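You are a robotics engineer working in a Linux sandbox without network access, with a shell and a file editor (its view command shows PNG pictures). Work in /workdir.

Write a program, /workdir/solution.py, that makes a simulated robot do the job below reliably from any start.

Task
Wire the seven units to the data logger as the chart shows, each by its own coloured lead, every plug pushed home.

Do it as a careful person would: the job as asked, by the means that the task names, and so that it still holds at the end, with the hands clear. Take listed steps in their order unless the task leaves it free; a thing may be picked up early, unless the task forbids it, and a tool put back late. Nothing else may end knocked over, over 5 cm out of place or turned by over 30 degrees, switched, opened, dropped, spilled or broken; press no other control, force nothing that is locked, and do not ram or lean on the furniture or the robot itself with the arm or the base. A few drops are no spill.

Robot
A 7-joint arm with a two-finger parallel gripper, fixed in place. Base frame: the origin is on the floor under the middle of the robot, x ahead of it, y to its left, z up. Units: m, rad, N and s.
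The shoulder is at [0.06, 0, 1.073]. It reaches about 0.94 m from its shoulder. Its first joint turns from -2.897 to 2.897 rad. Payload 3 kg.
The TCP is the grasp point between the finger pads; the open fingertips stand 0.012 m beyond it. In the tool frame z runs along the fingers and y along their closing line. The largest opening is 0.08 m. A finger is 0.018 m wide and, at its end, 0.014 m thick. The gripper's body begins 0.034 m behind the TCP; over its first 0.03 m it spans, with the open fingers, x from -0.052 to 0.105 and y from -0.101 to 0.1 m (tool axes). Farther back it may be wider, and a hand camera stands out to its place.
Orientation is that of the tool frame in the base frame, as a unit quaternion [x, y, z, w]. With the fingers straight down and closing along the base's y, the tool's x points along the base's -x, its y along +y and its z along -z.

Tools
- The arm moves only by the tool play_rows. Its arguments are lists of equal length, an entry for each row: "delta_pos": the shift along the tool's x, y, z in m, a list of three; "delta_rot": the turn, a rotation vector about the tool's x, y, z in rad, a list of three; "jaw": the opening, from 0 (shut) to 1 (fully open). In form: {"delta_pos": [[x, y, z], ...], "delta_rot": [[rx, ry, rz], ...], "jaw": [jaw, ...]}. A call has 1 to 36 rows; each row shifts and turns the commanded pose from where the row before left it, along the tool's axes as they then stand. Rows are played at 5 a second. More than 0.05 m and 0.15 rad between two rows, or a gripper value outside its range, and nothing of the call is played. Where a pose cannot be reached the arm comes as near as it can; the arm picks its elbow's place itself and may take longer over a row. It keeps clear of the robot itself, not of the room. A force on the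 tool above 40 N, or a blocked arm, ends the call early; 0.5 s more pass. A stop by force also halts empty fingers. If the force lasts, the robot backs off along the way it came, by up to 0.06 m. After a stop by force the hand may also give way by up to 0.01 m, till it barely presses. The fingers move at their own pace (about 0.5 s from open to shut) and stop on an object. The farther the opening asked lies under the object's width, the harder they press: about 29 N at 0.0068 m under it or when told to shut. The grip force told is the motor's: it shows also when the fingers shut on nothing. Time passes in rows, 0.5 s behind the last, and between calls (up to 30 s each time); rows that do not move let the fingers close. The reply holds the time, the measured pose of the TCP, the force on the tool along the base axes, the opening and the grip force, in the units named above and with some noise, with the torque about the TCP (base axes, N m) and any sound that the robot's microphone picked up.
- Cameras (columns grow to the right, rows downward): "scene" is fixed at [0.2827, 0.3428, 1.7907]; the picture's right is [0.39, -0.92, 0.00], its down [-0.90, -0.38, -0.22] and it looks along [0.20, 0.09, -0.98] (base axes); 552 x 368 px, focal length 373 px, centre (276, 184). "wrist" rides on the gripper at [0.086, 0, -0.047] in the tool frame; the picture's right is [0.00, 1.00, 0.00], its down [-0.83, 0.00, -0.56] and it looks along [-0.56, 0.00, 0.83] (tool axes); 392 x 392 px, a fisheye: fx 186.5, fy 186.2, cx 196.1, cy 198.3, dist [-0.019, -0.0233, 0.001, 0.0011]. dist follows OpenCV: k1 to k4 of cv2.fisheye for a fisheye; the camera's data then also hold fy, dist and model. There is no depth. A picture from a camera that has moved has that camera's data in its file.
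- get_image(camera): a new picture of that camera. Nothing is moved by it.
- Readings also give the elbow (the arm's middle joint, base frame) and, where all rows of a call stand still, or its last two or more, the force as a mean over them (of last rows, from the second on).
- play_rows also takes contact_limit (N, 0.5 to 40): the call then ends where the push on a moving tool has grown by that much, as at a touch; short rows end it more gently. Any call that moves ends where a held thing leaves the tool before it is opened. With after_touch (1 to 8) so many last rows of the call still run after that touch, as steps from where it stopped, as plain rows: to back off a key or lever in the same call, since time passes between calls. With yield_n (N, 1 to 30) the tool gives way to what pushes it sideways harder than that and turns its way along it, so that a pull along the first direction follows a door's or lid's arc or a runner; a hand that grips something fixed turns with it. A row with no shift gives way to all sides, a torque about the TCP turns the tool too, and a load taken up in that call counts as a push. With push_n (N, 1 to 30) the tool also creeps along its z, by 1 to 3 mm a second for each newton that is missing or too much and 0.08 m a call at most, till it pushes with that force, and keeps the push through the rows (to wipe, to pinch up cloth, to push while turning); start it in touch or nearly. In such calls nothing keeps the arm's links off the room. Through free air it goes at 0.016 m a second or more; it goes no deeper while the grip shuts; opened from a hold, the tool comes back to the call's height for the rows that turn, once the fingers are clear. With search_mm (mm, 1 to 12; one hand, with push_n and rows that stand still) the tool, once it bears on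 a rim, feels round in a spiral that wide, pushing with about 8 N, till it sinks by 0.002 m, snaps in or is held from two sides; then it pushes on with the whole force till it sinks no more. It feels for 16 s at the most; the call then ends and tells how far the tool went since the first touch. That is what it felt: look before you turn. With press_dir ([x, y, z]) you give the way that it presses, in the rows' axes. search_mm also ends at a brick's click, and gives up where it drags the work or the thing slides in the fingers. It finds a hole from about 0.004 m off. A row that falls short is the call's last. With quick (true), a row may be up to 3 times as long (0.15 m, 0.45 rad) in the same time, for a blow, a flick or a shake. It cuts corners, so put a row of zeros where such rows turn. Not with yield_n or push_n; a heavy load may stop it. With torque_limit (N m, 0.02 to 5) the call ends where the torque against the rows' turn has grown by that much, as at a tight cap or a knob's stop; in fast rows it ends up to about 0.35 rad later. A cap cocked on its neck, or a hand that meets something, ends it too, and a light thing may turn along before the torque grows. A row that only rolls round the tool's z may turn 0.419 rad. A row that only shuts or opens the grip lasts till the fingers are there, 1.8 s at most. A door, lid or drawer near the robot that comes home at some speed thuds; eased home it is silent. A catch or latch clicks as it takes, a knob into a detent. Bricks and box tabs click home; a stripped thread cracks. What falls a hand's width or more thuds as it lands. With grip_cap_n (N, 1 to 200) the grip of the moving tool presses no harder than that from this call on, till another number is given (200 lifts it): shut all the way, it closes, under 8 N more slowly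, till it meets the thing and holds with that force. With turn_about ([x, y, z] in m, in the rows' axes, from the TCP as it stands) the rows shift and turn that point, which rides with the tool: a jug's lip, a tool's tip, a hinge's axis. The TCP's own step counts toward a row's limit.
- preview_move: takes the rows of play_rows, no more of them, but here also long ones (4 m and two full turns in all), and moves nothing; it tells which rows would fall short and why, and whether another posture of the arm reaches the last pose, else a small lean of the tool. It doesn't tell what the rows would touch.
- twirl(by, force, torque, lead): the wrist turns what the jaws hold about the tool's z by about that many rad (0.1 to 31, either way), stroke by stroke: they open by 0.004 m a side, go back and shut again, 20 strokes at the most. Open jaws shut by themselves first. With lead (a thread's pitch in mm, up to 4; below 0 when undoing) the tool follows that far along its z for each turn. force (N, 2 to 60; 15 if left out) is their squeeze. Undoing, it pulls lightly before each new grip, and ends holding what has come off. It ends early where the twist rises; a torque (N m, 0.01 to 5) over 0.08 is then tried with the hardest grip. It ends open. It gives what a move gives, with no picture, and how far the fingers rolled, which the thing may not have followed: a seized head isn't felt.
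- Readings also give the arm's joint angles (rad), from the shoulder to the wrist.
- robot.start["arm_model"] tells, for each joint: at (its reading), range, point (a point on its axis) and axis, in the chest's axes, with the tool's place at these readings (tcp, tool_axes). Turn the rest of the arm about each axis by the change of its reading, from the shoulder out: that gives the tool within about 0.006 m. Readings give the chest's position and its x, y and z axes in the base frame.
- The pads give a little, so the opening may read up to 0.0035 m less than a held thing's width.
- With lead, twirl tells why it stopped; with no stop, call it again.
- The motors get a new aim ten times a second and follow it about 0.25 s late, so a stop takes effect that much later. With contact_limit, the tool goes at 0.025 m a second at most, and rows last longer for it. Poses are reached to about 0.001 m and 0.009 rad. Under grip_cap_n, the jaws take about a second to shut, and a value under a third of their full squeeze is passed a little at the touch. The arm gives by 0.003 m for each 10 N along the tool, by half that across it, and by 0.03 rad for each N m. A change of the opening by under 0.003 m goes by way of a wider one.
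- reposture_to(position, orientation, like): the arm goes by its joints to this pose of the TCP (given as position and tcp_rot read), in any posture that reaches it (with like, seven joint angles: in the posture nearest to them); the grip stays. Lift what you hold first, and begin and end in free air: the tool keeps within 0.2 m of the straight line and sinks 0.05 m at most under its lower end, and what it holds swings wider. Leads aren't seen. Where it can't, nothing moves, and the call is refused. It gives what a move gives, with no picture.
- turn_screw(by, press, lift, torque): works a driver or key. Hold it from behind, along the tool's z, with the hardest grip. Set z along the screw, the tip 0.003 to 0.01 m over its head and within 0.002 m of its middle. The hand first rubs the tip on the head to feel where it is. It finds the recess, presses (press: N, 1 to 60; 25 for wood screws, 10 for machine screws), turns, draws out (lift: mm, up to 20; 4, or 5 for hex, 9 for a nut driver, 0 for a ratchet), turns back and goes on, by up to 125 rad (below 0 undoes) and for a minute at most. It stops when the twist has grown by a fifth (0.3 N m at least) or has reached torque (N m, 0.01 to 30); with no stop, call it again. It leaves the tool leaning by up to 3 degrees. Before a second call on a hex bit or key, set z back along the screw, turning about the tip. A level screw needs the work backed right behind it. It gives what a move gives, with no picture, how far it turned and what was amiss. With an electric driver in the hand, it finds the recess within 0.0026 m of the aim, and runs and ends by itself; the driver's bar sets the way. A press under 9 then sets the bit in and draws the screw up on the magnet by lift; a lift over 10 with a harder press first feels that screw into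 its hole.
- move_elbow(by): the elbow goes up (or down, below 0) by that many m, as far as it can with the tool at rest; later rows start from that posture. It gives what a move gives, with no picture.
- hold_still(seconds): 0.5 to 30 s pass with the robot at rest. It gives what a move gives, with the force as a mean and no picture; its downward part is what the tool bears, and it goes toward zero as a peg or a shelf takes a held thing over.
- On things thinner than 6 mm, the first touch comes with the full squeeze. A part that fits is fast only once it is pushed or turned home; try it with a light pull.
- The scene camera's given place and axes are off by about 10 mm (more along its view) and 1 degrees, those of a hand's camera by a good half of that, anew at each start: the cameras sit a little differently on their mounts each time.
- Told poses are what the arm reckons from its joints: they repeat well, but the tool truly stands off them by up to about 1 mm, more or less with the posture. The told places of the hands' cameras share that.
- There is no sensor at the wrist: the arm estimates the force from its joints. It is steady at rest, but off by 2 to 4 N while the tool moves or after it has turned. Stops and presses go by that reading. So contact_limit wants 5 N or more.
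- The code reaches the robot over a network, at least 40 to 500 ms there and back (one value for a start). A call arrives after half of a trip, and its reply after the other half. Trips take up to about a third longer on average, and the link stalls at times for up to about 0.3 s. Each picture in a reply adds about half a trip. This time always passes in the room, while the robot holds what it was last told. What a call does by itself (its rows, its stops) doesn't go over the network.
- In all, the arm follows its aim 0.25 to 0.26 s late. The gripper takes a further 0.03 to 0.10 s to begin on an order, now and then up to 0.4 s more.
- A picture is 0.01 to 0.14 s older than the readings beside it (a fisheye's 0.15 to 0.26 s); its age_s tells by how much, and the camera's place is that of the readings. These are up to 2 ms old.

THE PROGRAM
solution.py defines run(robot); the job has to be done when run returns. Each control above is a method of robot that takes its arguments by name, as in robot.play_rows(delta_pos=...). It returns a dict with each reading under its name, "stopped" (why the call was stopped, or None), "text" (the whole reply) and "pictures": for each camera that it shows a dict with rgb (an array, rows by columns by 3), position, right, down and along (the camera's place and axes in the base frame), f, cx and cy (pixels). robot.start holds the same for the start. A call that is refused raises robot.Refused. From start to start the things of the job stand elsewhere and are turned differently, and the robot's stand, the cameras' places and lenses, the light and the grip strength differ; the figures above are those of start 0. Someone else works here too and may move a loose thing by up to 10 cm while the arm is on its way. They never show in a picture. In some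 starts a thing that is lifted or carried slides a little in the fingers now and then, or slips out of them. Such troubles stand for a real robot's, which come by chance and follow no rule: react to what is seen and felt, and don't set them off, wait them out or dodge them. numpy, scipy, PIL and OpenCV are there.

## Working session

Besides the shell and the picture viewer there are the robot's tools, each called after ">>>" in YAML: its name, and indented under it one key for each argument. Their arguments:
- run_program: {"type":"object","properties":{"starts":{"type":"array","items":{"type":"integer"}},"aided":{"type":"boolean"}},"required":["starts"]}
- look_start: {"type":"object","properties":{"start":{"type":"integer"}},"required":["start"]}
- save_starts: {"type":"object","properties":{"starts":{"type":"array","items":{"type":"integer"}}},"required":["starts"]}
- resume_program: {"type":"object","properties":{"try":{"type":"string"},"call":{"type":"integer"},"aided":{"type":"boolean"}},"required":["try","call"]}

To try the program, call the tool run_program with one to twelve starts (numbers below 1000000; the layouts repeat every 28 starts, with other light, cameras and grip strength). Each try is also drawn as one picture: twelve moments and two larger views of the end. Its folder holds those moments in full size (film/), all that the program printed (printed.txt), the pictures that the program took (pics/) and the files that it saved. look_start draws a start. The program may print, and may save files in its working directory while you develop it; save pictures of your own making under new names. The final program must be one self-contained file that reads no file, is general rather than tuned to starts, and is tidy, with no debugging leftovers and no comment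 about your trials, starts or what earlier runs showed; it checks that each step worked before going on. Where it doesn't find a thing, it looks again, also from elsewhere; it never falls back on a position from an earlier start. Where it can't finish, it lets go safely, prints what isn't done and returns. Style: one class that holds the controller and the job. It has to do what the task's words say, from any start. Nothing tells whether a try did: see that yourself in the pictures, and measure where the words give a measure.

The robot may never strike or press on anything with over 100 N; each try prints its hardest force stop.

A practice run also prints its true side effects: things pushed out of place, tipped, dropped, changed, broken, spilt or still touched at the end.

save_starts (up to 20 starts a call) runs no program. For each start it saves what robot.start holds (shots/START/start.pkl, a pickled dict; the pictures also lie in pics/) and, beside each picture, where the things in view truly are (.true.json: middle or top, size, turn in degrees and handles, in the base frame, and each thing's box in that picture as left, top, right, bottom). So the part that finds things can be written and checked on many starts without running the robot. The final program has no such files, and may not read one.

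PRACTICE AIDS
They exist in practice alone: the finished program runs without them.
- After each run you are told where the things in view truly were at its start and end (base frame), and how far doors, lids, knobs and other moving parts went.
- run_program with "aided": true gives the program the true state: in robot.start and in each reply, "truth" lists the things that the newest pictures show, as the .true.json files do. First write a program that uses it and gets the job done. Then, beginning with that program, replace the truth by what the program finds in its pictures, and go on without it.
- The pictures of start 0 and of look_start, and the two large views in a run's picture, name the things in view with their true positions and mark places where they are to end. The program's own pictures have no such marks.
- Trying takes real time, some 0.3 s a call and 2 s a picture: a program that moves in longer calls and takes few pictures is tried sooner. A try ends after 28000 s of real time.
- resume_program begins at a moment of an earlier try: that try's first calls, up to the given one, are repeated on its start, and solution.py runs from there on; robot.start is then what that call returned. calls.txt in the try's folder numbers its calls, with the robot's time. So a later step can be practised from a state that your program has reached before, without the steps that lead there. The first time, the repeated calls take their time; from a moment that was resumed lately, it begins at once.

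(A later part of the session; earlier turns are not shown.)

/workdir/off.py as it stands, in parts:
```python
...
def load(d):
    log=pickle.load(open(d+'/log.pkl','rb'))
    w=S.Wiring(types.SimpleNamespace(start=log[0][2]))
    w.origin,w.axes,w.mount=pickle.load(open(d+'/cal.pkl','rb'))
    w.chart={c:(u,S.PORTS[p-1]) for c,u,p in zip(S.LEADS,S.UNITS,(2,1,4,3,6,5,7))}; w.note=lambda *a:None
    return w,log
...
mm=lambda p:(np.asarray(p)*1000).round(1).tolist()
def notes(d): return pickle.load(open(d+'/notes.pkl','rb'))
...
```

```bash
cd /workdir && python3 - <<'EOF'
import pickle,numpy as np
for s in (66,38):
    log=pickle.load(open(f'/workdir/runs/032_start{s}/log.pkl','rb'))
    o,a,m=pickle.load(open(f'/workdir/runs/032_start{s}/cal.pkl','rb'))
    for i,l in enumerate(log):
        if l[0]=='play_rows': print(i,l[2].get('joint angles'),((np.array(l[2]['position'])-o)@a*1000).round(),l[2]['elbow'],l[2]['stopped'],[x for x in l[2]['text'].splitlines() if 'short' in x or 'reach' in x])
        if l[0]=='preview_move' and 'every' not in l[2]['text']: print(i,'PREVIEW',l[2]['text'][:600])
EOF
```

```text
1 [-0.044, -0.016, -0.291, 2.323, 0.07, 0.698, -0.38] [  25. -114.  260.] [0.1331, -0.027, 1.3899] None []
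3 [-0.122, 0.314, -0.147, 2.363, 0.449, 0.255, -0.675] [ 19. -95. 119.] [0.2319, -0.033, 1.348] None []
5 [-0.4, 0.405, 0.126, 2.234, 0.531, 0.365, -1.379] [  7. -67. 102.] [0.2481, -0.0679, 1.3311] None []
7 [-0.522, 0.414, 0.377, 2.112, 2.126, -0.012, -2.361] [  1. -60. 133.] [0.246, -0.072, 1.3311] None []
9 [-0.284, 0.71, 0.155, 1.634, 2.716, -0.569, -2.386] [  1. -60.  98.] [0.3211, -0.0627, 1.26] None []
11 [-0.237, 0.709, 0.072, 1.614, 2.85, -0.574, -2.536] [  1. -62.  98.] [0.3219, -0.058, 1.2589] None ['out of reach, approached as far as the arm can: row 1 (row 1: joint 5, 6 at its end (1 is at the shoulder); short by 0.004 m and 0.087 rad)']
13 [-0.517, 0.742, 0.22, 1.567, 2.866, -0.578, -2.937] [ 74. -73.  98.] [0.306, -0.1191, 1.2521] None ['out of reach, approached as far as the arm can: row 2 (row 2: joint 5, 6 at its end (1 is at the shoulder); short by 0.011 m and 0.035 rad)']
15 [0.257, 0.689, 0.117, 1.656, 2.836, -0.579, -2.557] [-300.  -77.   99.] [0.3131, 0.0761, 1.265] None []
18 [0.258, 0.688, 0.115, 1.66, 2.834, -0.576, -2.553] [-300.  -77.   98.] [0.313, 0.0768, 1.2651] None ['out of reach, approached as far as the arm can: row 1 (row 1: joint 5, 6 at its end (1 is at the shoulder); short by 0.011 m and 0.0 rad)']
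21 [-0.897, 0.686, 0.906, 1.468, 2.447, -0.356, -2.962] [ 31.  79. 298.] [0.2599, -0.1469, 1.2852] None []
24 [-0.648, 0.532, 0.691, 1.583, 2.428, -0.274, -2.726] [-41.  80. 298.] [0.2629, -0.0881, 1.3129] None []
27 [-0.974, 0.499, 0.935, 1.761, 2.443, -0.321, -2.827] [ -0.  14. 279.] [0.224, -0.123, 1.327] None []
29 PREVIEW would fall short: row 3, 4, 5, 6, 7, 8 (row 3: joint 5, 6 at its end (1 is at the shoulder); short by 0.022 m and 0.07 rad; another posture of the arm reaches the last pose)
30 PREVIEW would fall short: row 3, 4, 5, 6, 7, 8 (row 3: joint 5, 6 at its end (1 is at the shoulder); short by 0.018 m and 0.07 rad; another posture of the arm reaches the last pose)
31 PREVIEW would fall short: row 3, 4, 5, 6, 7, 8 (row 3: joint 5, 6 at its end (1 is at the shoulder); short by 0.011 m and 0.052 rad; another posture of the arm reaches the last pose)
32 PREVIEW would fall short: row 3, 4, 5, 6, 7, 8 (row 3: joint 5, 6 at its end (1 is at the shoulder); short by 0.008 m and 0.035 rad; another posture of the arm reaches the last pose)
33 PREVIEW would fall short: row 4, 5, 6, 7, 8 (row 4: joint 5, 6 at its end (1 is at the shoulder); short by 0.047 m and 0.14 rad; another posture of the arm reaches the last pose)
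34 PREVIEW would fall short: row 4, 5, 6, 7, 8 (row 4: joint 5, 6 at its end (1 is at the shoulder); short by 0.043 m and 0.122 rad; another posture of the arm reaches the last pose)
35 [-0.414, 0.363, 0.45, 1.883, 2.868, -0.564, -2.957] [-120.  -85.  216.] [0.2411, -0.04, 1.342] None ['out of reach, approached as far as the arm can: row 4 (row 4: joint 5, 6 at its end (1 is at the shoulder); short by 0.01 m and 0.035 rad)']
37 PREVIEW would fall short: row 1, 2, 3, 4, 5 (row 1: joint 5, 6 at its end (1 is at the shoulder); short by 0.02 m and 0.122 rad; another posture of the arm reaches the last pose)
38 PREVIEW would fall short: row 1, 2, 3, 4, 5 (row 1: joint 5, 6 at its end (1 is at the shoulder); short by 0.02 m and 0.122 rad; another posture of the arm reaches the last pose)
39 PREVIEW would fall short: row 1, 2, 3, 4, 5 (row 1: joint 5, 6 at its end (1 is at the shoulder); short by 0.018 m and 0.122 rad; another posture of the arm reaches the last pose)
40 PREVIEW would fall short: row 1, 2, 3, 4, 5 (row 1: joint 5, 6 at its end (1 is at the shoulder); short by 0.02 m and 0.122 rad; another posture of the arm reaches the last pose)
41 PREVIEW would fall short: row 1, 2, 3, 4, 5 (row 1: joint 5, 6 at its end (1 is at the shoulder); short by 0.023 m and 0.122 rad; another posture of the arm reaches the last pose)
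42 PREVIEW would fall short: row 1, 2, 3, 4, 5 (row 1: joint 5, 6 at its end (1 is at the shoulder); short by 0.025 m and 0.122 rad; another posture of the arm reaches the last pose)
43 [-0.415, 0.361, 0.45, 1.892, 2.864, -0.569, -2.955] [-118.  -90.  214.] [0.2402, -0.0398, 1.3421] None ['out of reach, approached as far as the arm can: row 1 (row 1: joint 5, 6 at its end (1 is at the shoulder); short by 0.029 m and 0.122 rad)']
1 [0.009, -0.192, -0.195, 2.527, -0.023, 0.654, -0.169] [ -63. -154.  260.] [0.08, -0.0158, 1.3992] None []
3 [-0.089, 0.291, -0.141, 2.402, 0.431, 0.229, -0.627] [ -3. -99. 120.] [0.2271, -0.027, 1.3519] None []
5 [-0.401, 0.417, 0.152, 2.239, 0.529, 0.328, -1.356] [ -5. -63.  98.] [0.251, -0.0678, 1.3289] None []
7 [-1.21, 0.798, 1.148, 2.293, 1.066, -0.506, -1.621] [ -0. -60. 128.] [0.2179, -0.207, 1.2701] None []
9 [-0.281, 0.703, 0.147, 1.63, 2.738, -0.572, -2.41] [ -1. -59. 101.] [0.3199, -0.0621, 1.261] None []
11 [-0.251, 0.702, 0.086, 1.62, 2.838, -0.572, -2.527] [  0. -61. 102.] [0.3201, -0.0591, 1.261] None ['out of reach, approached as far as the arm can: row 1 (row 1: joint 5, 6 at its end (1 is at the shoulder); short by 0.004 m and 0.087 rad)']
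13 [-0.524, 0.735, 0.234, 1.576, 2.836, -0.572, -2.915] [ 72. -72. 100.] [0.3049, -0.119, 1.2539] None ['out of reach, approached as far as the arm can: row 2 (row 2: joint 5, 6 at its end (1 is at the shoulder); short by 0.011 m and 0.035 rad)']
15 [0.244, 0.67, 0.117, 1.677, 2.864, -0.569, -2.594] [-300.  -81.  101.] [0.311, 0.072, 1.2701] None []
18 [-0.799, 0.632, 0.817, 1.456, 2.56, -0.463, -2.995] [  1.  63. 299.] [0.2651, -0.125, 1.295] None []
21 [-0.88, 0.682, 0.869, 1.44, 2.534, -0.365, -3.04] [ 31.  80. 299.] [0.262, -0.145, 1.284] None []
24 [-0.656, 0.539, 0.684, 1.559, 2.512, -0.284, -2.815] [-39.  80. 299.] [0.2637, -0.0911, 1.3108] None []
26 PREVIEW would fall short: row 3, 4, 5, 6, 7, 8, 9 (row 3: joint 5, 6 at its end (1 is at the shoulder); short by 0.009 m and 0.035 rad; another posture of the arm reaches the last pose)
27 PREVIEW would fall short: row 3, 4, 5, 6, 7, 8, 9 (row 3: joint 5, 6 at its end (1 is at the shoulder); short by 0.006 m and 0.035 rad; another posture of the arm reaches the last pose)
28 PREVIEW would fall short: row 4, 5, 6, 7, 8, 9 (row 4: joint 5, 6 at its end (1 is at the shoulder); short by 0.041 m and 0.14 rad; another posture of the arm reaches the last pose)
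29 PREVIEW would fall short: row 4, 5, 6, 7, 8, 9 (row 4: joint 5, 6 at its end (1 is at the shoulder); short by 0.031 m and 0.105 rad; another posture of the arm reaches the last pose)
30 PREVIEW would fall short: row 4, 5, 6, 7, 8, 9 (row 4: joint 5, 6 at its end (1 is at the shoulder); short by 0.029 m and 0.105 rad; another posture of the arm reaches the last pose)
31 PREVIEW would fall short: row 4, 5, 6, 7, 8, 9 (row 4: joint 5, 6 at its end (1 is at the shoulder); short by 0.022 m and 0.07 rad; another posture of the arm reaches the last pose)
32 [-0.283, 0.414, 0.356, 1.751, 2.876, -0.569, -2.936] [-140.  -44.  231.] [0.2581, -0.027, 1.331] None ['out of reach, approached as far as the arm can: row 5 (row 5: joint 5, 6 at its end (1 is at the shoulder); short by 0.039 m and 0.122 rad)']
34 PREVIEW would fall short: row 1, 2, 3, 4, 5 (row 1: joint 5, 6 at its end (1 is at the shoulder); short by 0.024 m and 0.14 rad; another posture of the arm reaches the last pose)
35 PREVIEW would fall short: row 1, 2, 3, 4, 5 (row 1: joint 5, 6 at its end (1 is at the shoulder); short by 0.025 m and 0.14 rad; another posture of the arm reaches the last pose)
36 PREVIEW would fall short: row 1, 2, 3, 4, 5 (row 1: joint 5, 6 at its end (1 is at the shoulder); short by 0.025 m and 0.122 rad; another posture of the arm reaches the last pose)
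37 PREVIEW would fall short: row 1, 2, 3, 4, 5 (row 1: joint 5, 6 at its end (1 is at the shoulder); short by 0.028 m and 0.122 rad; another posture of the arm reaches the last pose)
38 PREVIEW would fall short: row 1, 2, 3, 4, 5 (row 1: joint 5, 6 at its end (1 is at the shoulder); short by 0.031 m and 0.122 rad; another posture of the arm reaches the last pose)
39 PREVIEW would fall short: row 1, 2, 3, 4, 5 (row 1: joint 5, 6 at its end (1 is at the shoulder); short by 0.028 m and 0.122 rad; another posture of the arm reaches the last pose)
40 [-0.291, 0.405, 0.358, 1.782, 2.873, -0.569, -2.93] [-135.  -54.  224.] [0.2559, -0.029, 1.333] None ['out of reach, approached as far as the arm can: row 1 (row 1: joint 5, 6 at its end (1 is at the shoulder); short by 0.031 m and 0.122 rad)']
```

```bash
cd /workdir && cat > t40.py <<'EOF'
from off import *
import glob,os
for p in sorted(glob.glob('runs/*/notes.pkl')):
    if int(p[5:8]) not in (*range(11,19),30,31): continue
    d=os.path.dirname(p)
    try: w,log=load(d)
    except Exception as e: continue
    Q=[(i,l[2]['joint angles']) for i,l in enumerate(log) if l[0]=='play_rows']
    q=np.array([a for i,a in Q]); 
    print(d[5:],w.origin[:2].round(2),'q5 %.2f..%.2f'%(q[:,4].min(),q[:,4].max()),'q6min %.2f'%q[:,5].min(),'q3 %.2f..%.2f'%(q[:,2].min(),q[:,2].max()),'q7 %.2f..%.2f'%(q[:,6].min(),q[:,6].max()),'n|q5|>1.4:',[i for i,a in Q if abs(a[4])>1.4][:12])
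    for i,l in enumerate(log):
        if l[0]=='play_rows':
            for x in l[2]['text'].splitlines():
                if 'out of reach' in x: print('      ',i,mm((np.array(l[2]['position'])-w.origin)@w.axes),l[2]['joint angles'],x[48:150])
EOF
python3 t40.py
```

```text
011_start0 [0.66 0.45] q5 -0.23..0.48 q6min -0.16 q3 -0.52..0.46 q7 -1.31..0.93 n|q5|>1.4: []
011_start17 [0.69 0.41] q5 -0.78..0.74 q6min -0.12 q3 -0.45..0.73 q7 -1.36..1.36 n|q5|>1.4: []
011_start3 [0.66 0.23] q5 -0.08..1.45 q6min -0.21 q3 -0.74..1.03 q7 -1.95..0.45 n|q5|>1.4: [196, 197]
011_start8 [0.62 0.41] q5 -0.13..0.90 q6min -0.26 q3 -0.68..0.58 q7 -1.78..0.60 n|q5|>1.4: []
012_start1 [0.66 0.45] q5 -0.17..0.96 q6min -0.15 q3 -0.69..0.37 q7 -1.16..0.53 n|q5|>1.4: []
012_start17 [0.69 0.41] q5 -0.06..0.73 q6min -0.12 q3 -0.65..0.37 q7 -1.85..0.62 n|q5|>1.4: []
012_start2 [0.55 0.41] q5 0.02..1.26 q6min -0.40 q3 -0.84..0.63 q7 -1.70..0.38 n|q5|>1.4: []
012_start3 [0.65 0.23] q5 0.10..1.72 q6min -0.21 q3 -1.52..1.03 q7 -1.97..0.47 n|q5|>1.4: [115, 116, 122, 124, 125, 126, 127, 147, 148, 149, 150, 152]
012_start4 [0.62 0.34] q5 0.08..1.07 q6min -0.30 q3 -0.69..0.75 q7 -2.69..0.48 n|q5|>1.4: []
012_start5 [0.55 0.41] q5 -0.48..1.07 q6min -0.37 q3 -0.79..0.50 q7 -2.39..1.00 n|q5|>1.4: []
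012_start6 [0.66 0.38] q5 -0.24..1.09 q6min -0.20 q3 -1.11..0.62 q7 -2.24..1.27 n|q5|>1.4: []
012_start7 [0.69 0.34] q5 -0.55..1.71 q6min -0.15 q3 -1.52..0.90 q7 -1.80..1.22 n|q5|>1.4: [383, 385, 386, 393, 400, 402, 403, 404, 405, 406, 407, 414]
       221 [217.8, 4.6, 139.6] [0.237, 1.503, -0.22, 0.11, 0.272, 1.461, -0.576] row 1 (row 1: joint 4 at its end (1 is at the shoulder); short by 0.022 m and 0.017 rad)
       229 [215.4, 5.0, 139.5] [0.243, 1.503, -0.223, 0.108, 0.269, 1.468, -0.572] row 1 (row 1: joint 4 at its end (1 is at the shoulder); short by 0.043 m and 0.017 rad)
       237 [213.3, 5.5, 140.6] [0.255, 1.496, -0.332, 0.122, 0.377, 1.471, -0.576] row 1 (row 1: joint 4 at its end (1 is at the shoulder); short by 0.042 m and 0.017 rad)
       245 [211.4, 4.8, 139.8] [0.257, 1.506, -0.405, 0.105, 0.449, 1.484, -0.574] row 1 (row 1: joint 4 at its end (1 is at the shoulder); short by 0.043 m and 0.017 rad)
       253 [210.3, 4.3, 139.9] [0.257, 1.515, -0.468, 0.091, 0.513, 1.491, -0.572] row 1 (row 1: joint 4 at its end (1 is at the shoulder); short by 0.041 m and 0.035 rad)
       261 [210.0, 3.2, 140.0] [0.267, 1.508, -0.571, 0.108, 0.613, 1.499, -0.579] row 1 (row 1: joint 4 at its end (1 is at the shoulder); short by 0.042 m and 0.052 rad)
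       269 [208.7, 3.6, 140.1] [0.274, 1.51, -0.651, 0.106, 0.693, 1.504, -0.579] row 1 (row 1: joint 4 at its end (1 is at the shoulder); short by 0.04 m and 0.017 rad)
       277 [206.6, 2.9, 139.9] [0.283, 1.51, -0.75, 0.113, 0.791, 1.517, -0.583] row 1 (row 1: joint 4 at its end (1 is at the shoulder); short by 0.043 m and 0.052 rad)
       285 [207.5, 1.2, 140.3] [0.283, 1.515, -0.833, 0.108, 0.873, 1.525, -0.585] row 1 (row 1: joint 4 at its end (1 is at the shoulder); short by 0.038 m and 0.035 rad)
       293 [207.7, 1.0, 140.3] [0.283, 1.515, -0.833, 0.108, 0.871, 1.525, -0.585] row 1 (row 1: joint 4 at its end (1 is at the shoulder); short by 0.044 m and 0.035 rad)
       301 [207.1, 0.6, 139.7] [0.29, 1.517, -0.895, 0.112, 0.927, 1.531, -0.585] row 1 (row 1: joint 4 at its end (1 is at the shoulder); short by 0.042 m and 0.017 rad)
       309 [205.0, -0.1, 139.3] [0.291, 1.52, -0.963, 0.11, 0.998, 1.541, -0.585] row 1 (row 1: joint 4 at its end (1 is at the shoulder); short by 0.041 m and 0.017 rad)
       319 [206.4, -1.0, 152.0] [0.295, 1.51, -1.107, 0.112, 1.14, 1.564, -0.59] row 1 (row 1: joint 4 at its end (1 is at the shoulder); short by 0.044 m and 0.052 rad)
       327 [205.6, -1.9, 150.9] [0.3, 1.515, -1.194, 0.115, 1.223, 1.576, -0.592] row 1 (row 1: joint 4 at its end (1 is at the shoulder); short by 0.04 m and 0.035 rad)
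       335 [202.6, -1.4, 151.9] [0.295, 1.517, -1.192, 0.099, 1.222, 1.578, -0.583] row 1 (row 1: joint 4 at its end (1 is at the shoulder); short by 0.042 m and 0.017 rad)
       343 [202.2, -2.2, 151.5] [0.311, 1.515, -1.274, 0.124, 1.302, 1.592, -0.592] row 1 (row 1: joint 4 at its end (1 is at the shoulder); short by 0.04 m and 0.017 rad)
       351 [200.8, -2.4, 151.7] [0.305, 1.517, -1.272, 0.113, 1.3, 1.593, -0.586] row 1 (row 1: joint 4 at its end (1 is at the shoulder); short by 0.042 m and 0.035 rad)
       359 [200.5, -3.9, 151.1] [0.293, 1.524, -1.339, 0.091, 1.367, 1.599, -0.579] row 1 (row 1: joint 4 at its end (1 is at the shoulder); short by 0.038 m and 0.035 rad)
       367 [200.2, -3.8, 151.2] [0.319, 1.517, -1.34, 0.133, 1.363, 1.609, -0.595] row 1 (row 1: joint 4 at its end (1 is at the shoulder); short by 0.043 m and 0.035 rad)
       375 [199.8, -4.6, 151.3] [0.309, 1.52, -1.339, 0.117, 1.363, 1.609, -0.588] row 1 (row 1: joint 4 at its end (1 is at the shoulder); short by 0.042 m and 0.017 rad)
       383 [197.9, -4.8, 151.2] [0.3, 1.525, -1.424, 0.096, 1.449, 1.616, -0.579] row 1 (row 1: joint 4 at its end (1 is at the shoulder); short by 0.041 m and 0.017 rad)
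       393 [198.7, -6.5, 163.2] [0.295, 1.51, -1.419, 0.091, 1.442, 1.634, -0.579] row 1 (row 1: joint 4 at its end (1 is at the shoulder); short by 0.042 m and 0.07 rad)
       400 [201.7, -6.9, 162.6] [0.304, 1.508, -1.417, 0.112, 1.44, 1.632, -0.599] row 1 (row 1: joint 4 at its end (1 is at the shoulder); short by 0.032 m and 0.122 rad)
       402 [221.3, -20.3, 145.1] [0.274, 1.536, -1.485, 0.112, 1.515, 1.62, -0.632] row 1 (row 1: joint 4 at its end (1 is at the shoulder); short by 0.01 m and 0.0 rad)
       403 [253.3, -43.4, 102.0] [0.215, 1.597, -1.461, 0.098, 1.496, 1.56, -0.677] row 6 (row 6: joint 4 at its end (1 is at the shoulder); short by 0.012 m and 0.0 rad)
       407 [304.4, -87.7, 72.0] [0.134, 1.637, -1.461, 0.105, 1.501, 1.529, -0.768] row 4 (row 4: joint 4 at its end (1 is at the shoulder); short by 0.018 m and 0.0 rad)
       414 [304.4, -86.3, 109.7] [0.136, 1.587, -1.52, 0.103, 1.548, 1.59, -0.763] row 2 (row 2: joint 4 at its end (1 is at the shoulder); short by 0.039 m and 0.087 rad)
       421 [305.6, -85.5, 109.7] [0.14, 1.587, -1.515, 0.113, 1.552, 1.587, -0.778] row 1 (row 1: joint 4 at its end (1 is at the shoulder); short by 0.002 m and 0.105 rad)
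       435 [308.8, -89.4, 110.5] [0.126, 1.581, -1.431, 0.101, 1.466, 1.583, -0.785] row 2 (row 2: joint 4 at its end (1 is at the shoulder); short by 0.039 m and 0.087 rad)
       446 [342.9, -70.7, 33.7] [0.241, 1.665, -1.311, 0.426, 1.707, 1.311, -1.419] row 1 (row 1: the arm is stretched; short by 0.004 m and 0.0 rad)
       531 [225.9, -55.6, 133.5] [0.202, 1.269, 0.061, 0.504, -0.185, 1.573, -0.534] row 1 (row 1: the arm is stretched; short by 0.012 m and 0.0 rad)
       706 [224.2, -54.8, 134.8] [0.138, 1.316, 0.351, 0.438, -0.466, 1.623, -0.499] row 1 (row 1: the arm is stretched; short by 0.011 m and 0.0 rad)
013_start7 [0.69 0.34] q5 0.73..1.61 q6min 0.40 q3 -1.10..-0.76 q7 -1.41..-0.28 n|q5|>1.4: [29, 32, 35, 38, 41, 44]
014_start1 [0.66 0.45] q5 0.06..0.46 q6min 0.01 q3 -0.21..0.20 q7 -0.63..0.32 n|q5|>1.4: []
015_start4 [0.62 0.34] q5 0.21..1.36 q6min 0.01 q3 -0.52..0.11 q7 -1.44..0.19 n|q5|>1.4: []
016_start11 [0.55 0.34] q5 -0.14..2.85 q6min -0.58 q3 -1.51..0.81 q7 -3.21..0.26 n|q5|>1.4: [7, 9, 11, 13, 15, 18, 21, 24, 66, 67, 68, 91]
       11 [-1.0, -63.1, 105.9] [0.581, 0.611, 0.103, 1.768, 2.85, -0.574, -2.555] row 2 (row 2: joint 5, 6 at its end (1 is at the shoulder); short by 0.005 m and 0.105 rad)
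       13 [135.6, -82.4, 100.3] [0.059, 0.693, 0.363, 1.681, 2.847, -0.576, -3.211] row 4 (row 4: joint 5, 6 at its end (1 is at the shoulder); short by 0.033 m and 0.07 rad)
016_start29 [0.66 0.45] q5 -0.13..0.96 q6min -0.15 q3 -0.66..0.35 q7 -1.62..1.25 n|q5|>1.4: []
016_start33 [0.55 0.41] q5 -0.33..1.41 q6min -0.36 q3 -0.81..0.52 q7 -1.42..1.97 n|q5|>1.4: [21]
016_start34 [0.66 0.38] q5 -0.57..0.73 q6min -0.41 q3 -1.01..0.65 q7 -2.20..1.10 n|q5|>1.4: []
       1223 [248.6, 29.1, 188.6] [0.234, 1.232, 0.091, 0.482, -0.035, 1.342, -0.515] row 2 (row 2: the arm is stretched; short by 0.01 m and 0.0 rad)
016_start35 [0.69 0.34] q5 -0.17..1.03 q6min -0.15 q3 -0.57..0.62 q7 -1.85..0.49 n|q5|>1.4: []
       540 [235.6, 8.3, 189.3] [0.197, 1.257, 0.04, 0.435, 0.019, 1.365, -0.581] row 2 (row 2: the arm is stretched; short by 0.01 m and 0.0 rad)
016_start9 [0.65 0.31] q5 -0.66..1.32 q6min -0.25 q3 -0.72..0.89 q7 -1.69..1.11 n|q5|>1.4: []
017_start12 [0.69 0.41] q5 0.15..1.02 q6min -0.06 q3 -0.93..0.32 q7 -1.26..1.98 n|q5|>1.4: []
017_start13 [0.66 0.31] q5 0.06..2.86 q6min -0.58 q3 -1.19..0.80 q7 -3.44..1.02 n|q5|>1.4: [832, 833, 834, 835, 836, 843, 851, 859, 867, 871, 873, 874]
       843 [39.9, -184.8, 125.5] [-0.173, 0.578, 0.532, 1.861, 2.838, -0.565, -3.43] row 1 (row 1: joint 5, 6 at its end (1 is at the shoulder); short by 0.021 m and 0.122 rad)
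       851 [39.1, -185.4, 124.5] [-0.173, 0.578, 0.532, 1.864, 2.838, -0.564, -3.43] row 1 (row 1: joint 5, 6 at its end (1 is at the shoulder); short by 0.002 m and 0.122 rad)
       859 [23.5, -246.0, 118.7] [-0.15, 0.476, 0.468, 2.033, 2.864, -0.562, -3.442] row 2 (row 2: joint 5, 6 at its end (1 is at the shoulder); short by 0.011 m and 0.035 rad)
       867 [-57.6, -336.8, 110.3] [0.007, 0.323, 0.414, 2.342, 2.852, -0.569, -3.274] row 4 (row 4: joint 5, 6 at its end (1 is at the shoulder); short by 0.023 m and 0.052 rad)
       871 [-6.1, -237.4, 107.8] [0.518, 0.476, -0.07, 2.033, 2.854, -0.571, -1.95] row 11 (row 11: joint 5, 6 at its end (1 is at the shoulder); short by 0.013 m and 0.122 rad)
017_start62 [0.66 0.38] q5 -0.23..0.78 q6min -0.20 q3 -0.45..0.50 q7 -1.23..0.51 n|q5|>1.4: []
018_start15 [0.69 0.34] q5 -0.64..0.77 q6min -0.16 q3 -0.37..0.56 q7 -1.35..1.42 n|q5|>1.4: []
       566 [235.3, 8.0, 180.5] [0.173, 1.25, 0.131, 0.471, -0.072, 1.339, -0.565] row 2 (row 2: the arm is stretched; short by 0.02 m and 0.0 rad)
018_start40 [0.69 0.41] q5 -0.48..1.81 q6min -0.09 q3 -1.41..0.37 q7 -2.53..0.94 n|q5|>1.4: [474, 475, 524, 525, 571, 572, 618, 619, 662, 663, 706, 707]
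018_start41 [0.65 0.31] q5 0.04..1.76 q6min -0.17 q3 -0.94..0.33 q7 -1.98..0.64 n|q5|>1.4: [7, 21]
030_start16 [0.62 0.34] q5 0.04..2.04 q6min -0.04 q3 -1.03..0.41 q7 -2.29..1.05 n|q5|>1.4: [7, 21, 24, 91, 92]
030_start18 [ 0.73 -0.15] q5 -0.58..1.13 q6min -0.26 q3 -0.60..0.65 q7 -1.27..1.36 n|q5|>1.4: []
030_start19 [0.66 0.38] q5 0.08..1.17 q6min -0.22 q3 -0.74..0.66 q7 -1.64..1.22 n|q5|>1.4: []
030_start20 [0.62 0.41] q5 -0.37..0.80 q6min -0.26 q3 -0.62..0.67 q7 -1.51..1.26 n|q5|>1.4: []
       264 [-94.9, -132.0, 37.0] [0.929, 0.541, -0.134, 2.211, 0.363, 0.337, -0.756] row 1 (row 1: the arm can't take that pose from this posture; short by 0.0 m and 0.052 rad)
030_start21 [0.66 0.38] q5 -0.37..1.12 q6min -0.23 q3 -0.67..0.63 q7 -1.34..0.96 n|q5|>1.4: []
030_start22 [0.62 0.34] q5 0.06..1.32 q6min -0.48 q3 -0.53..1.12 q7 -1.73..0.00 n|q5|>1.4: []
031_start23 [0.62 0.41] q5 0.06..1.07 q6min -0.26 q3 -0.74..0.48 q7 -1.19..1.02 n|q5|>1.4: []
031_start24 [0.51 0.38] q5 0.07..1.76 q6min -0.49 q3 -1.10..0.77 q7 -2.05..0.46 n|q5|>1.4: [21]
031_start25 [0.66 0.24] q5 0.09..1.97 q6min -0.09 q3 -1.06..0.37 q7 -2.47..0.80 n|q5|>1.4: [7, 21, 389, 390]
031_start26 [0.62 0.34] q5 -0.01..2.00 q6min 0.02 q3 -0.92..0.24 q7 -2.19..0.38 n|q5|>1.4: [7, 21]
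031_start27 [0.65 0.31] q5 -0.00..1.78 q6min -0.09 q3 -0.78..0.61 q7 -2.16..0.55 n|q5|>1.4: [7]
031_start50 [0.62 0.34] q5 -0.41..1.26 q6min -0.39 q3 -0.70..1.00 q7 -1.67..1.31 n|q5|>1.4: []
031_start56 [0.65 0.45] q5 -0.25..1.08 q6min -0.50 q3 -0.79..0.97 q7 -2.64..1.49 n|q5|>1.4: []
031_start58 [0.55 0.41] q5 0.05..1.52 q6min -0.44 q3 -0.94..0.79 q7 -1.68..0.48 n|q5|>1.4: [21]
031_start59 [0.65 0.24] q5 -0.00..1.71 q6min -0.11 q3 -0.79..0.30 q7 -2.10..0.51 n|q5|>1.4: [7, 21]
031_start68 [0.69 0.41] q5 -0.03..0.70 q6min -0.12 q3 -0.47..0.40 q7 -1.56..0.34 n|q5|>1.4: []
```

```bash
cd /workdir && ls && wc -l src/*.py && cat mk.sh && cat src/a_head.py src/b_motion.py
```

```text
__pycache__
brief.sh
cal0.pkl
geo.py
lib0.py
lib1.py
mk.sh
mkx.py
mont.py
off.py
pics
runs
seq.py
shots
solution.py
sq.py
src
src_011
src_012
src_016
src_018
src_old
start0
t1.py
t10.py
t11.py
t12.py
t13.py
t14.py
t15.py
t16.py
t17.py
t18.py
t19.py
t2.py
t20.py
t21.py
t22.py
t23.py
t24.py
t25.py
t26.py
t27.py
t28.py
t29.py
t3.py
t30.py
t31.py
t32.py
t33.py
t34.py
t35.py
t36.py
t37.py
t38.py
t39.py
t4.py
t40.py
t5.py
t6.py
t7.py
t8.py
t9.py
tr.py
v
    83 src/a_head.py
    89 src/b_motion.py
    42 src/c_camera.py
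   158 src/d_locate.py
    69 src/e_chart.py
   201 src/f_plugs.py
   120 src/g_map.py
   369 src/h_take.py
   111 src/i_insert.py
   149 src/j_job.py
    14 src/x1.py
     9 src/x2.py
    25 src/x3.py
    11 src/x4.py
     7 src/x5.py
    29 src/xx.py
    79 src/y0.py
    10 src/y1.py
    15 src/y2.py
    57 src/zdev.py
  1647 total
#!/bin/bash
cd /workdir; cat src/[a-w]_*.py src/zdev.py src/$1.py > solution.py; python3 -m py_compile solution.py
"""Wire seven units to a data logger, each by its own coloured lead.

Places are given in the bench frame: x runs along the row of devices, y into their front
faces and z up from the table, with the origin under the logger's middle port.
"""
from collections import Counter, namedtuple
from functools import partial
from itertools import combinations, permutations, product
from types import SimpleNamespace

import cv2
import numpy as np
from scipy.ndimage import map_coordinates
from scipy.optimize import least_squares, linear_sum_assignment
from scipy.spatial.transform import Rotation

UP = np.array([0.0, 0.0, 1.0])
AHEAD = np.array([0.0, 1.0, 0.0])

# The equipment. A kind of plug: its body, the length of its metal tip and its socket's mouth.
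Kind = namedtuple("Kind", "width height tip mouth round")
JACK = Kind(0.012, 0.012, 0.014, (0.0044, 0.0044), True)
BARREL = Kind(0.013, 0.013, 0.011, (0.0064, 0.0064), True)
FLAT = Kind(0.018, 0.012, 0.009, (0.0133, 0.0057), False)
TALL = Kind(0.016, 0.014, 0.013, (0.0132, 0.0091), False)
BODY, SLEEVE, BEVEL, CABLE = 0.028, 0.010, 0.0012, 0.47
LEADS = {"red": JACK, "green": FLAT, "yellow": JACK, "blue": TALL,
         "white": FLAT, "purple": TALL, "orange": BARREL}
HUES = {"red": 2, "orange": 23, "yellow": 46, "green": 123, "blue": 220, "purple": 270}
Plug = namedtuple("Plug", "colour centre axes match")
Socket = namedtuple("Socket", "name x kind")
UNITS = [Socket("BEACON", -0.4125, JACK), Socket("FORCE", -0.3375, FLAT),
         Socket("BUMPER", -0.2625, JACK), Socket("CAMERA", -0.1875, TALL),
         Socket("SONAR", 0.1875, FLAT), Socket("TRACKER", 0.2625, TALL),
         Socket("12 V", 0.3375, BARREL)]
PORTS = [Socket(f"port {i + 1}", 0.038 * (i - 3), kind)
         for i, kind in enumerate((FLAT, JACK, TALL, JACK, TALL, FLAT, BARREL))]
SOCKET_Z, HOUSING_Z, ROW_ENDS = 0.040, 0.076, (-0.444, 0.369)
USUAL_TABLE_Z, TABLE_FRONT, TABLE_END = 0.74, -0.31, 0.37

# The chart: where its board stands, and its layout in pixels once it is set straight.
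CHART_FOOT, CHART_LEAN = 0.16, 0.45
PITCH, LETTER_SIZE, DIGIT_SIZE, BAR = 40, 21, 25, (240, 390)
NAME_COLUMN, PORT_COLUMN = slice(20, 236), slice(500, 610)
CHART_VIEWS = [((0, -0.03, 0.27), 0.8), ((0.03, -0.01, 0.26), 0.9), ((-0.04, -0.01, 0.26), 0.9),
               ((0, -0.08, 0.25), 0.8), ((0.06, -0.05, 0.28), 0.8), ((-0.07, -0.05, 0.28), 0.8)]

CAMERA, FINGER, FINGERTIP = np.array([0.086, 0, -0.047]), 0.015, 0.012
TILT = 0.24
FAST, SLOW = 0.045, 0.004
PINCH_Z, GRIP_Z, CARRY_Z = 0.0135, 0.016, 0.075
HEADROOM, ASIDE = 0.02, [-0.04, -0.03, -0.02, -0.01, 0.01, 0.02, 0.03, 0.04]
LIFT_REACH = 0.05
HOVER_Y = -0.125
TRIES = 24
STATIONS = [(-0.33, -0.15), (-0.05, -0.15), (0.22, -0.15)]
CORNERS = [(-0.19, -0.1), (0.09, -0.1), (0.3, -0.24), (0.05, -0.27), (-0.22, -0.27), (-0.48, -0.2)]
SEAT_STATIONS = (-0.375, -0.225, -0.06, 0.06, 0.25)
# How far a plug may be shifted and turned, in its own axes, from where it is thought to be.
FLAT_ON_TABLE, LIFTED = [0.01, 0.01, 0, 0, 0, 0.8], [0.004, 0.004, 0.004, 0.1, 0, 0.1]
IN_SOCKET, COCKED = [0.0005, 0.004, 0.001, 0.02, 0, 0], [0.002, 0.001, 0, 0, 0, 0.1]
# Maps of the table have a cell for each square millimetre.
MAP_CORNER, MAP_SHAPE = np.array([-0.7, -0.42]), (480, 1200)
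HEIGHTS = np.arange(-0.0055, 0.065, 0.004)
Grip = namedtuple("Grip", "cost place heading width opening shallow run aside floor")
Hold = namedtuple("Hold", "cost grip back pointing")


class Wiring:
    class Failed(Exception):
        """A step that did not work."""

    def __init__(self, robot):
        self.robot = robot
        self.reply = robot.start
        self.origin, self.axes = np.array([0.0, 0.0, USUAL_TABLE_Z]), np.eye(3)
        self.mount = np.zeros(6)
        self.jaw = 1.0
        self.aim = self.measured()
        self.chart, self.filled = {}, {}
        self.sights, self.lying, self.missed, self.laid, self.sounds = [], [], [], [], []
        self.upsets = 0

    # ---------------------------------------------------------------- moving

    @staticmethod
    def forward(heading):
        return np.array([-np.sin(heading), np.cos(heading), 0.0])

    @staticmethod
    def level(heading):
        return Rotation.from_rotvec(heading * UP).as_matrix()

    @staticmethod
    def heading(axes):
        return np.arctan2(-axes[0, 1], axes[1, 1])

    @staticmethod
    def hand(heading=0.0, tilt=TILT):
        """The tool's axes: fingers down and leaning ahead by tilt, the camera behind them."""
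        turn = Rotation.from_euler("xz", [tilt, heading]).as_matrix()
        return turn @ np.array([[0.0, -1.0, 0.0], [-1.0, 0.0, 0.0], [0.0, 0.0, -1.0]])

    def measured(self):
        return np.array(self.reply["position"]), Rotation.from_quat(self.reply["tcp_rot"]).as_matrix()

    def measured_place(self):
        return self.on_bench(self.measured())[0]

    def on_bench(self, pose):
        return (pose[0] - self.origin) @ self.axes, self.axes.T @ pose[1]

    @property
    def place(self):
        return self.on_bench(self.aim)[0]

    @property
    def turn(self):
        return self.on_bench(self.aim)[1]

    def rows(self, legs):
        """Rows through the legs (place, axes or None, step), and the pose where they end."""
        place, turn = self.on_bench(self.aim)
        shifts, turns = [], []
        for goal, axes, step in legs:
            way = np.asarray(goal, float) - place
            spin = np.zeros(3) if axes is None else Rotation.from_matrix(turn.T @ axes).as_rotvec()
            count = int(np.ceil(max(1, np.linalg.norm(way) / step, np.linalg.norm(spin) / 0.14)))
            for _ in range(count):
                shifts.append((way @ turn / count).tolist())
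                turns.append((spin / count).tolist())
                turn = turn @ Rotation.from_rotvec(spin / count).as_matrix()
            place = place + way
        return shifts, turns, (self.origin + self.axes @ place, self.axes @ turn)

    def move(self, *legs, jaw=None, rest=0, **options):
        """Play the legs, then rest rows. Tells whether nothing stopped the arm."""
        if jaw is not None:
            self.jaw = float(np.clip(jaw / 0.08, 0, 1))
        shifts, turns, end = self.rows(legs)
        shifts, turns = shifts + [[0, 0, 0]] * rest, turns + [[0, 0, 0]] * rest
        for i in range(0, len(shifts), 36):
            part = slice(i, i + 36)
            self.reply = self.robot.play_rows(delta_pos=shifts[part], delta_rot=turns[part],
                                              jaw=[self.jaw] * len(shifts[part]), **options)
            self.sounds += [word for line in self.reply["text"].splitlines() if line.startswith("heard")
                            for word in ("snap", "pop") if word in line]
            if self.reply["stopped"]:
                self.aim = self.measured()
                return False
        self.aim = end
        place, turn = self.measured()
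        free = np.linalg.norm(self.reply["wrist_force"]) < 5
        astray = np.linalg.norm(place - end[0]) > 0.0015 or np.abs(turn - end[1]).max() > 0.015
        if free and astray:
            self.aim = place, turn
        return True

    def reaches(self, goal, axes):
        shifts, turns, _ = self.rows([(goal, axes, 0.1)])
        reply = self.robot.preview_move(delta_pos=shifts, delta_rot=turns, jaw=[self.jaw] * len(shifts))
        return "fall short" not in reply["text"]

    def travel(self, goal, axes, clear=0.11, **options):
        """Go to a pose by way of a height that clears the leads."""
        here, goal = self.place, np.asarray(goal, float)
        legs = [(np.r_[here[:2], clear], None, FAST)] if here[2] < clear - 0.005 else []
        if goal[2] < clear - 0.005:
            legs.append((np.r_[goal[:2], clear], axes, FAST))
        if not self.move(*legs, (goal, axes, FAST), **options):
            raise self.Failed("the arm was stopped on its way")
```

```bash
cd /workdir && cat src/c_camera.py src/d_locate.py
```

```text
    # ---------------------------------------------------------------- pictures

    def look(self, camera="wrist"):
        return self.view(self.robot.get_image(camera=camera)["pictures"][camera])

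    def view(self, picture):
        axes = np.column_stack([picture["right"], picture["down"], picture["along"]])
        return SimpleNamespace(
            rgb=picture["rgb"].astype(np.float32), position=np.array(picture["position"]), axes=axes,
            focal=np.array([picture["f"], picture.get("fy", picture["f"])]),
            centre=np.array([picture["cx"], picture["cy"]]), dist=picture.get("dist"),
            leads=None, ignored=np.zeros(picture["rgb"].shape[:2], np.float32))

    def eye(self, view):
        """The camera's place and axes on the bench, with its mount put right."""
        mount = np.zeros(6) if view.dist is None else self.mount
        return self.on_bench((view.position + view.axes @ mount[:3],
                              view.axes @ Rotation.from_rotvec(mount[3:]).as_matrix()))

    def project(self, view, points):
        """Pixels of bench points; those out of sight come to lie far outside the picture."""
        place, axes = self.eye(view)
        local = (np.asarray(points, float) - place) @ axes
        if view.dist is None:
            scale, seen = 1 / np.maximum(local[..., 2], 1e-3), local[..., 2] > 0.05
        else:
            off = np.maximum(np.hypot(local[..., 0], local[..., 1]), 1e-9)
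            angle = np.arctan2(off, local[..., 2])
            scale = angle * np.polyval([*view.dist[::-1], 1], angle ** 2) / off
            seen = angle < 1.06
        pixels = view.centre + view.focal * local[..., :2] * scale[..., None]
        return np.where(seen[..., None], pixels, -1000.0)

    @staticmethod
    def pick(image, pixels, method=cv2.INTER_LINEAR):
        return cv2.remap(image, pixels.astype(np.float32), None, method)

    @staticmethod
    def grid(xs, ys, zs):
        """Bench points on a lattice, without the axes that hold a single value."""
        return np.squeeze(np.stack(np.meshgrid(xs, ys, zs, indexing="ij"), -1).transpose(2, 1, 0, 3))

    # ---------------------------------------------------------------- finding the devices

    def row_guesses(self, view):
        """Likely bench frames (origin, angle), by the colours of the devices' tops."""
        cell, span = 0.005, 1.15
        line = np.arange(-span, span, cell)
        level = (self.grid(line, line, USUAL_TABLE_Z + HOUSING_Z) - self.origin) @ self.axes
        flat = self.pick(view.rgb, self.project(view, level)) + 1
        seen = flat.sum(2) > 12
        if not seen.any():
            return []
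        red, green, blue = np.moveaxis(np.log(flat / np.median(flat[seen], 0) + 0.1), 2, 0)
        looks = np.dstack([green, np.minimum(red, green) - blue, blue - red, green - (red + blue) / 2])
        looks = np.clip(looks * seen[..., None], [-1, -0.2, -0.3, -0.2], [0.5, 0.8, 0.4, 0.2])
        looks = looks.astype(np.float32)

        def patch(image, x, width, near, far):
            mean = cv2.blur(image, (round(width / cell), round((far - near) / cell)))
            return np.roll(mean, (-round((near + far) / 2 / cell), -round(x / cell)), (0, 1))

        found = []
        for degrees in range(-180, 180, 2):
            spin = cv2.getRotationMatrix2D((span / cell, span / cell), degrees, 1)
            light, *tints = cv2.split(cv2.warpAffine(looks, spin, looks.shape[:2]))
            score = sum(np.tanh((patch(light, x, 0.08, 0.003, 0.022) - patch(light, x, 0.08, 0.03, 0.075)) / 0.8)
                        for x in (-0.09, 0, 0.09))
            for tint, unit, strength in zip(tints, (2, 1, 5), (0.3, 0.15, 0.05)):
                own = patch(tint, UNITS[unit].x, 0.06, -0.02, 0.07)
                score += np.tanh((own - np.maximum(np.roll(own, 15, 1), np.roll(own, -15, 1))) / strength)
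            score[(line < 0.45) | (line > 0.95)] = 0
            score[:, np.abs(line) > 0.45] = 0
            row, column = np.unravel_index(score.argmax(), score.shape)
            axes = Rotation.from_euler("z", degrees, degrees=True).as_matrix()
            found.append((score[row, column], axes @ [line[column], line[row], USUAL_TABLE_Z], axes))
        guesses = []
        for score, origin, axes in sorted(found, key=lambda guess: -guess[0]):
            if score > 2.8 and all(np.linalg.norm(origin - other) > 0.08 for other, _ in guesses):
                guesses.append((origin, axes))
        return guesses[:2]

    def mouth_scores(self, view, kind, xs, zs):
        """How much each point of the front faces looks like the mouth of such a socket."""
        cell = xs[1] - xs[0]
        face = self.pick(view.rgb.mean(2), self.project(view, self.grid(xs, 0.0, zs)), cv2.INTER_CUBIC)
        half = [int((size / 2 + 0.0025) / cell) for size in kind.mouth]
        x, z = np.meshgrid(*(np.arange(-n, n + 1) * cell for n in half))
        if kind.round:
            outside = np.hypot(x, z) - kind.mouth[0] / 2
        else:
            outside = np.maximum(np.abs(x) - kind.mouth[0] / 2, np.abs(z) - kind.mouth[1] / 2)
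        face = cv2.copyMakeBorder(face, half[1], half[1], half[0], half[0], cv2.BORDER_REPLICATE)
        scores = cv2.matchTemplate(face, np.tanh(outside / 0.0008).astype(np.float32), cv2.TM_CCOEFF_NORMED)
        return scores * (cv2.blur(face, (3, 3)) > 3)[half[1]:-half[1], half[0]:-half[0]]

    def find_mouth(self, view, socket, near, reach):
        """The middle of a socket's mouth on the front face, sought round (x, z), or None."""
        cell = 0.0004
        line = np.arange(-round((reach + 0.01) / cell), round((reach + 0.01) / cell) + 1) * cell
        scores = self.mouth_scores(view, socket.kind, near[0] + line, near[1] + line)
        within = np.hypot(*np.meshgrid(line, line)) < reach
        row, column = np.unravel_index(np.where(within, scores, -2).argmax(), scores.shape)
        if scores[row, column] < max(0.8, scores[row - 1:row + 2, column - 1:column + 2].max()):
            return None
        fine = [cell * (c - a) / (2 * (2 * b - a - c) + 1e-9)
                for a, b, c in (scores[row, column - 1:column + 2], scores[row - 1:row + 2, column])]
        return np.array([near[0] + line[column] + fine[0], 0, near[1] + line[row] + fine[1]])

    def sight_sockets(self, view, reach):
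        """(view, socket, pixel) of the near sockets, matched as one pattern up to reach from its place."""
        eye = self.eye(view)[0]
        near = [s for s in UNITS + PORTS if abs(s.x - eye[0]) < 0.16]
        cell = 0.0005
        xs = eye[0] + np.arange(-0.25, 0.25, cell)
        zs = SOCKET_Z + np.arange(-reach - 0.01, reach + 0.01, cell)
        maps = {kind: cv2.dilate(self.mouth_scores(view, kind, xs, zs), np.ones((5, 5)))
                for kind in {s.kind for s in near}}
        count, best = int(2 * reach / cell), (0, None)
        for stretch, slope in product(np.linspace(-5, 5, 21) * reach, np.linspace(-0.045, 0.045, 7)):
            spots = [np.array([s.x + stretch * (s.x - eye[0]), SOCKET_Z + slope * (s.x - eye[0])]) for s in near]
            starts = [np.round((spot - reach - [xs[0], zs[0]]) / cell).astype(int) for spot in spots]
            total = sum(np.maximum(maps[s.kind][j:j + count, i:i + count] - 0.5, 0)
                        for s, (i, j) in zip(near, starts))
            if total.max() > best[0]:
                shift = np.array(np.unravel_index(total.argmax(), total.shape))[::-1] * cell - reach
                best = total.max(), [spot + shift for spot in spots]
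        mouths = [(s, self.find_mouth(view, s, spot, 0.003)) for s, spot in zip(near, best[1] or [])]
        return [(view, s, self.project(view, mouth)) for s, mouth in mouths if mouth is not None]

    def adjust(self, guess, height_spread=0.01):
        """Fit the bench frame and the camera's mount to the sighted sockets; gives the usual miss in pixels."""
        spread = np.array([0.03, 0.03, height_spread, 0.05] + [0.006] * 3 + [0.01] * 3)

        def misses(units):
            change = units * spread
            self.origin = guess[0] + change[:3]
            self.axes = guess[1] @ Rotation.from_rotvec(change[3] * UP).as_matrix()
            self.mount = change[4:]
            off = [self.project(view, [s.x, 0, SOCKET_Z]) - pixel for view, s, pixel in self.sights]
            return np.r_[np.clip(np.ravel(off), -50, 50) / 0.4, units]

        fit = least_squares(misses, np.zeros(10), loss="soft_l1", f_scale=2)
        return 0.4 * np.median(np.abs(misses(fit.x)[:-10]))

    def calibrate(self, guess):
        """From a rough bench frame to a fine one, and to the camera's true mount."""
        (self.origin, self.axes), self.mount = guess, np.zeros(6)
        self.travel([0, -0.14, 0.26], self.hand(0, 0.15), clear=0.26, jaw=0.08, rest=1)
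        closer = [g for g in self.row_guesses(self.look()) if np.linalg.norm(g[0] - guess[0]) < 0.15]
        self.origin, self.axes = guess = closer[0] if closer else guess
        self.sights = []
        for x, y, z, heading, tilt in ((0, -0.10, 0.12, 0, 0.25), (0, -0.06, 0.10, 0.6, 0.3),
                                       (0, -0.06, 0.13, 0, 0.65), (0, -0.06, 0.10, -0.6, 0.3),
                                       (0, -0.07, 0.13, 0, -0.1), (0.21, -0.09, 0.10, 0, 0.25),
                                       (-0.3, -0.08, 0.10, 0, 0.25)):
            self.travel([x, y, z], self.hand(heading, tilt), clear=0.09, rest=2)
            self.sights += self.sight_sockets(self.look(), 0.012 if self.sights else 0.03)
            if len(self.sights) < 5 or self.adjust(guess) > 0.8:
                raise self.Failed("the sockets are not where the devices seemed to stand")
        if len(self.sights) < 25:
            raise self.Failed("too few sockets were seen")

    def feel_table(self, scene):
        """Touch the table where no lead lies, and fit the bench frame to the height that is felt."""
        room = cv2.distanceTransform(np.uint8(np.max(list(scene.cover.values()), 0) < 0.3), cv2.DIST_L2, 3)
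        spots = self.grid(np.arange(-0.3, 0.25, 0.004), np.arange(-0.2, -0.06, 0.004), 0.0)
        rooms = np.minimum(self.pick(room, self.cells(spots)), 35) - 20 * np.abs(spots[..., 0])
        for _ in range(3):
            spot = spots[np.unravel_index(rooms.argmax(), rooms.shape)]
            rooms[np.linalg.norm(spots - spot, axis=2) < 0.05] = -np.inf
            self.travel(spot + 0.05 * UP, self.hand(0, 0), jaw=0)
            self.move((spot + (FINGERTIP + 0.007) * UP, None, 0.008), rest=1)
            touched = not self.move((spot + (FINGERTIP - 0.012) * UP, None, 0.001), contact_limit=7)
            height = self.measured_place()[2] - FINGERTIP
            self.note("touch", spot, height)
            self.move((spot + 0.05 * UP, None, 0.02))
            if touched and -0.007 < height < 0.002:
                self.adjust((self.origin + height * UP, self.axes), 0.0001)
                return

    def outlooks(self):
        """Pictures in which to seek the devices: the scene's, then the hand's from all round."""
        yield self.view(self.robot.start["pictures"]["scene"])
        for bearing in (0.5, -0.2, 1.2, -0.9):
            self.origin, self.axes = np.array([0.0, 0.0, USUAL_TABLE_Z]), np.eye(3)
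            heading = bearing - np.pi / 2
            self.travel(0.45 * self.forward(heading) + 0.38 * UP, self.hand(heading, 0), clear=0.3, rest=1)
            yield self.look()
            yield self.look("scene")

    def find_devices(self):
        for view in self.outlooks():
            for guess in self.row_guesses(view):
                try:
                    return self.calibrate(guess)
                except self.Failed as why:
                    print(why)
        raise self.Failed("the logger and the units were not found")
```

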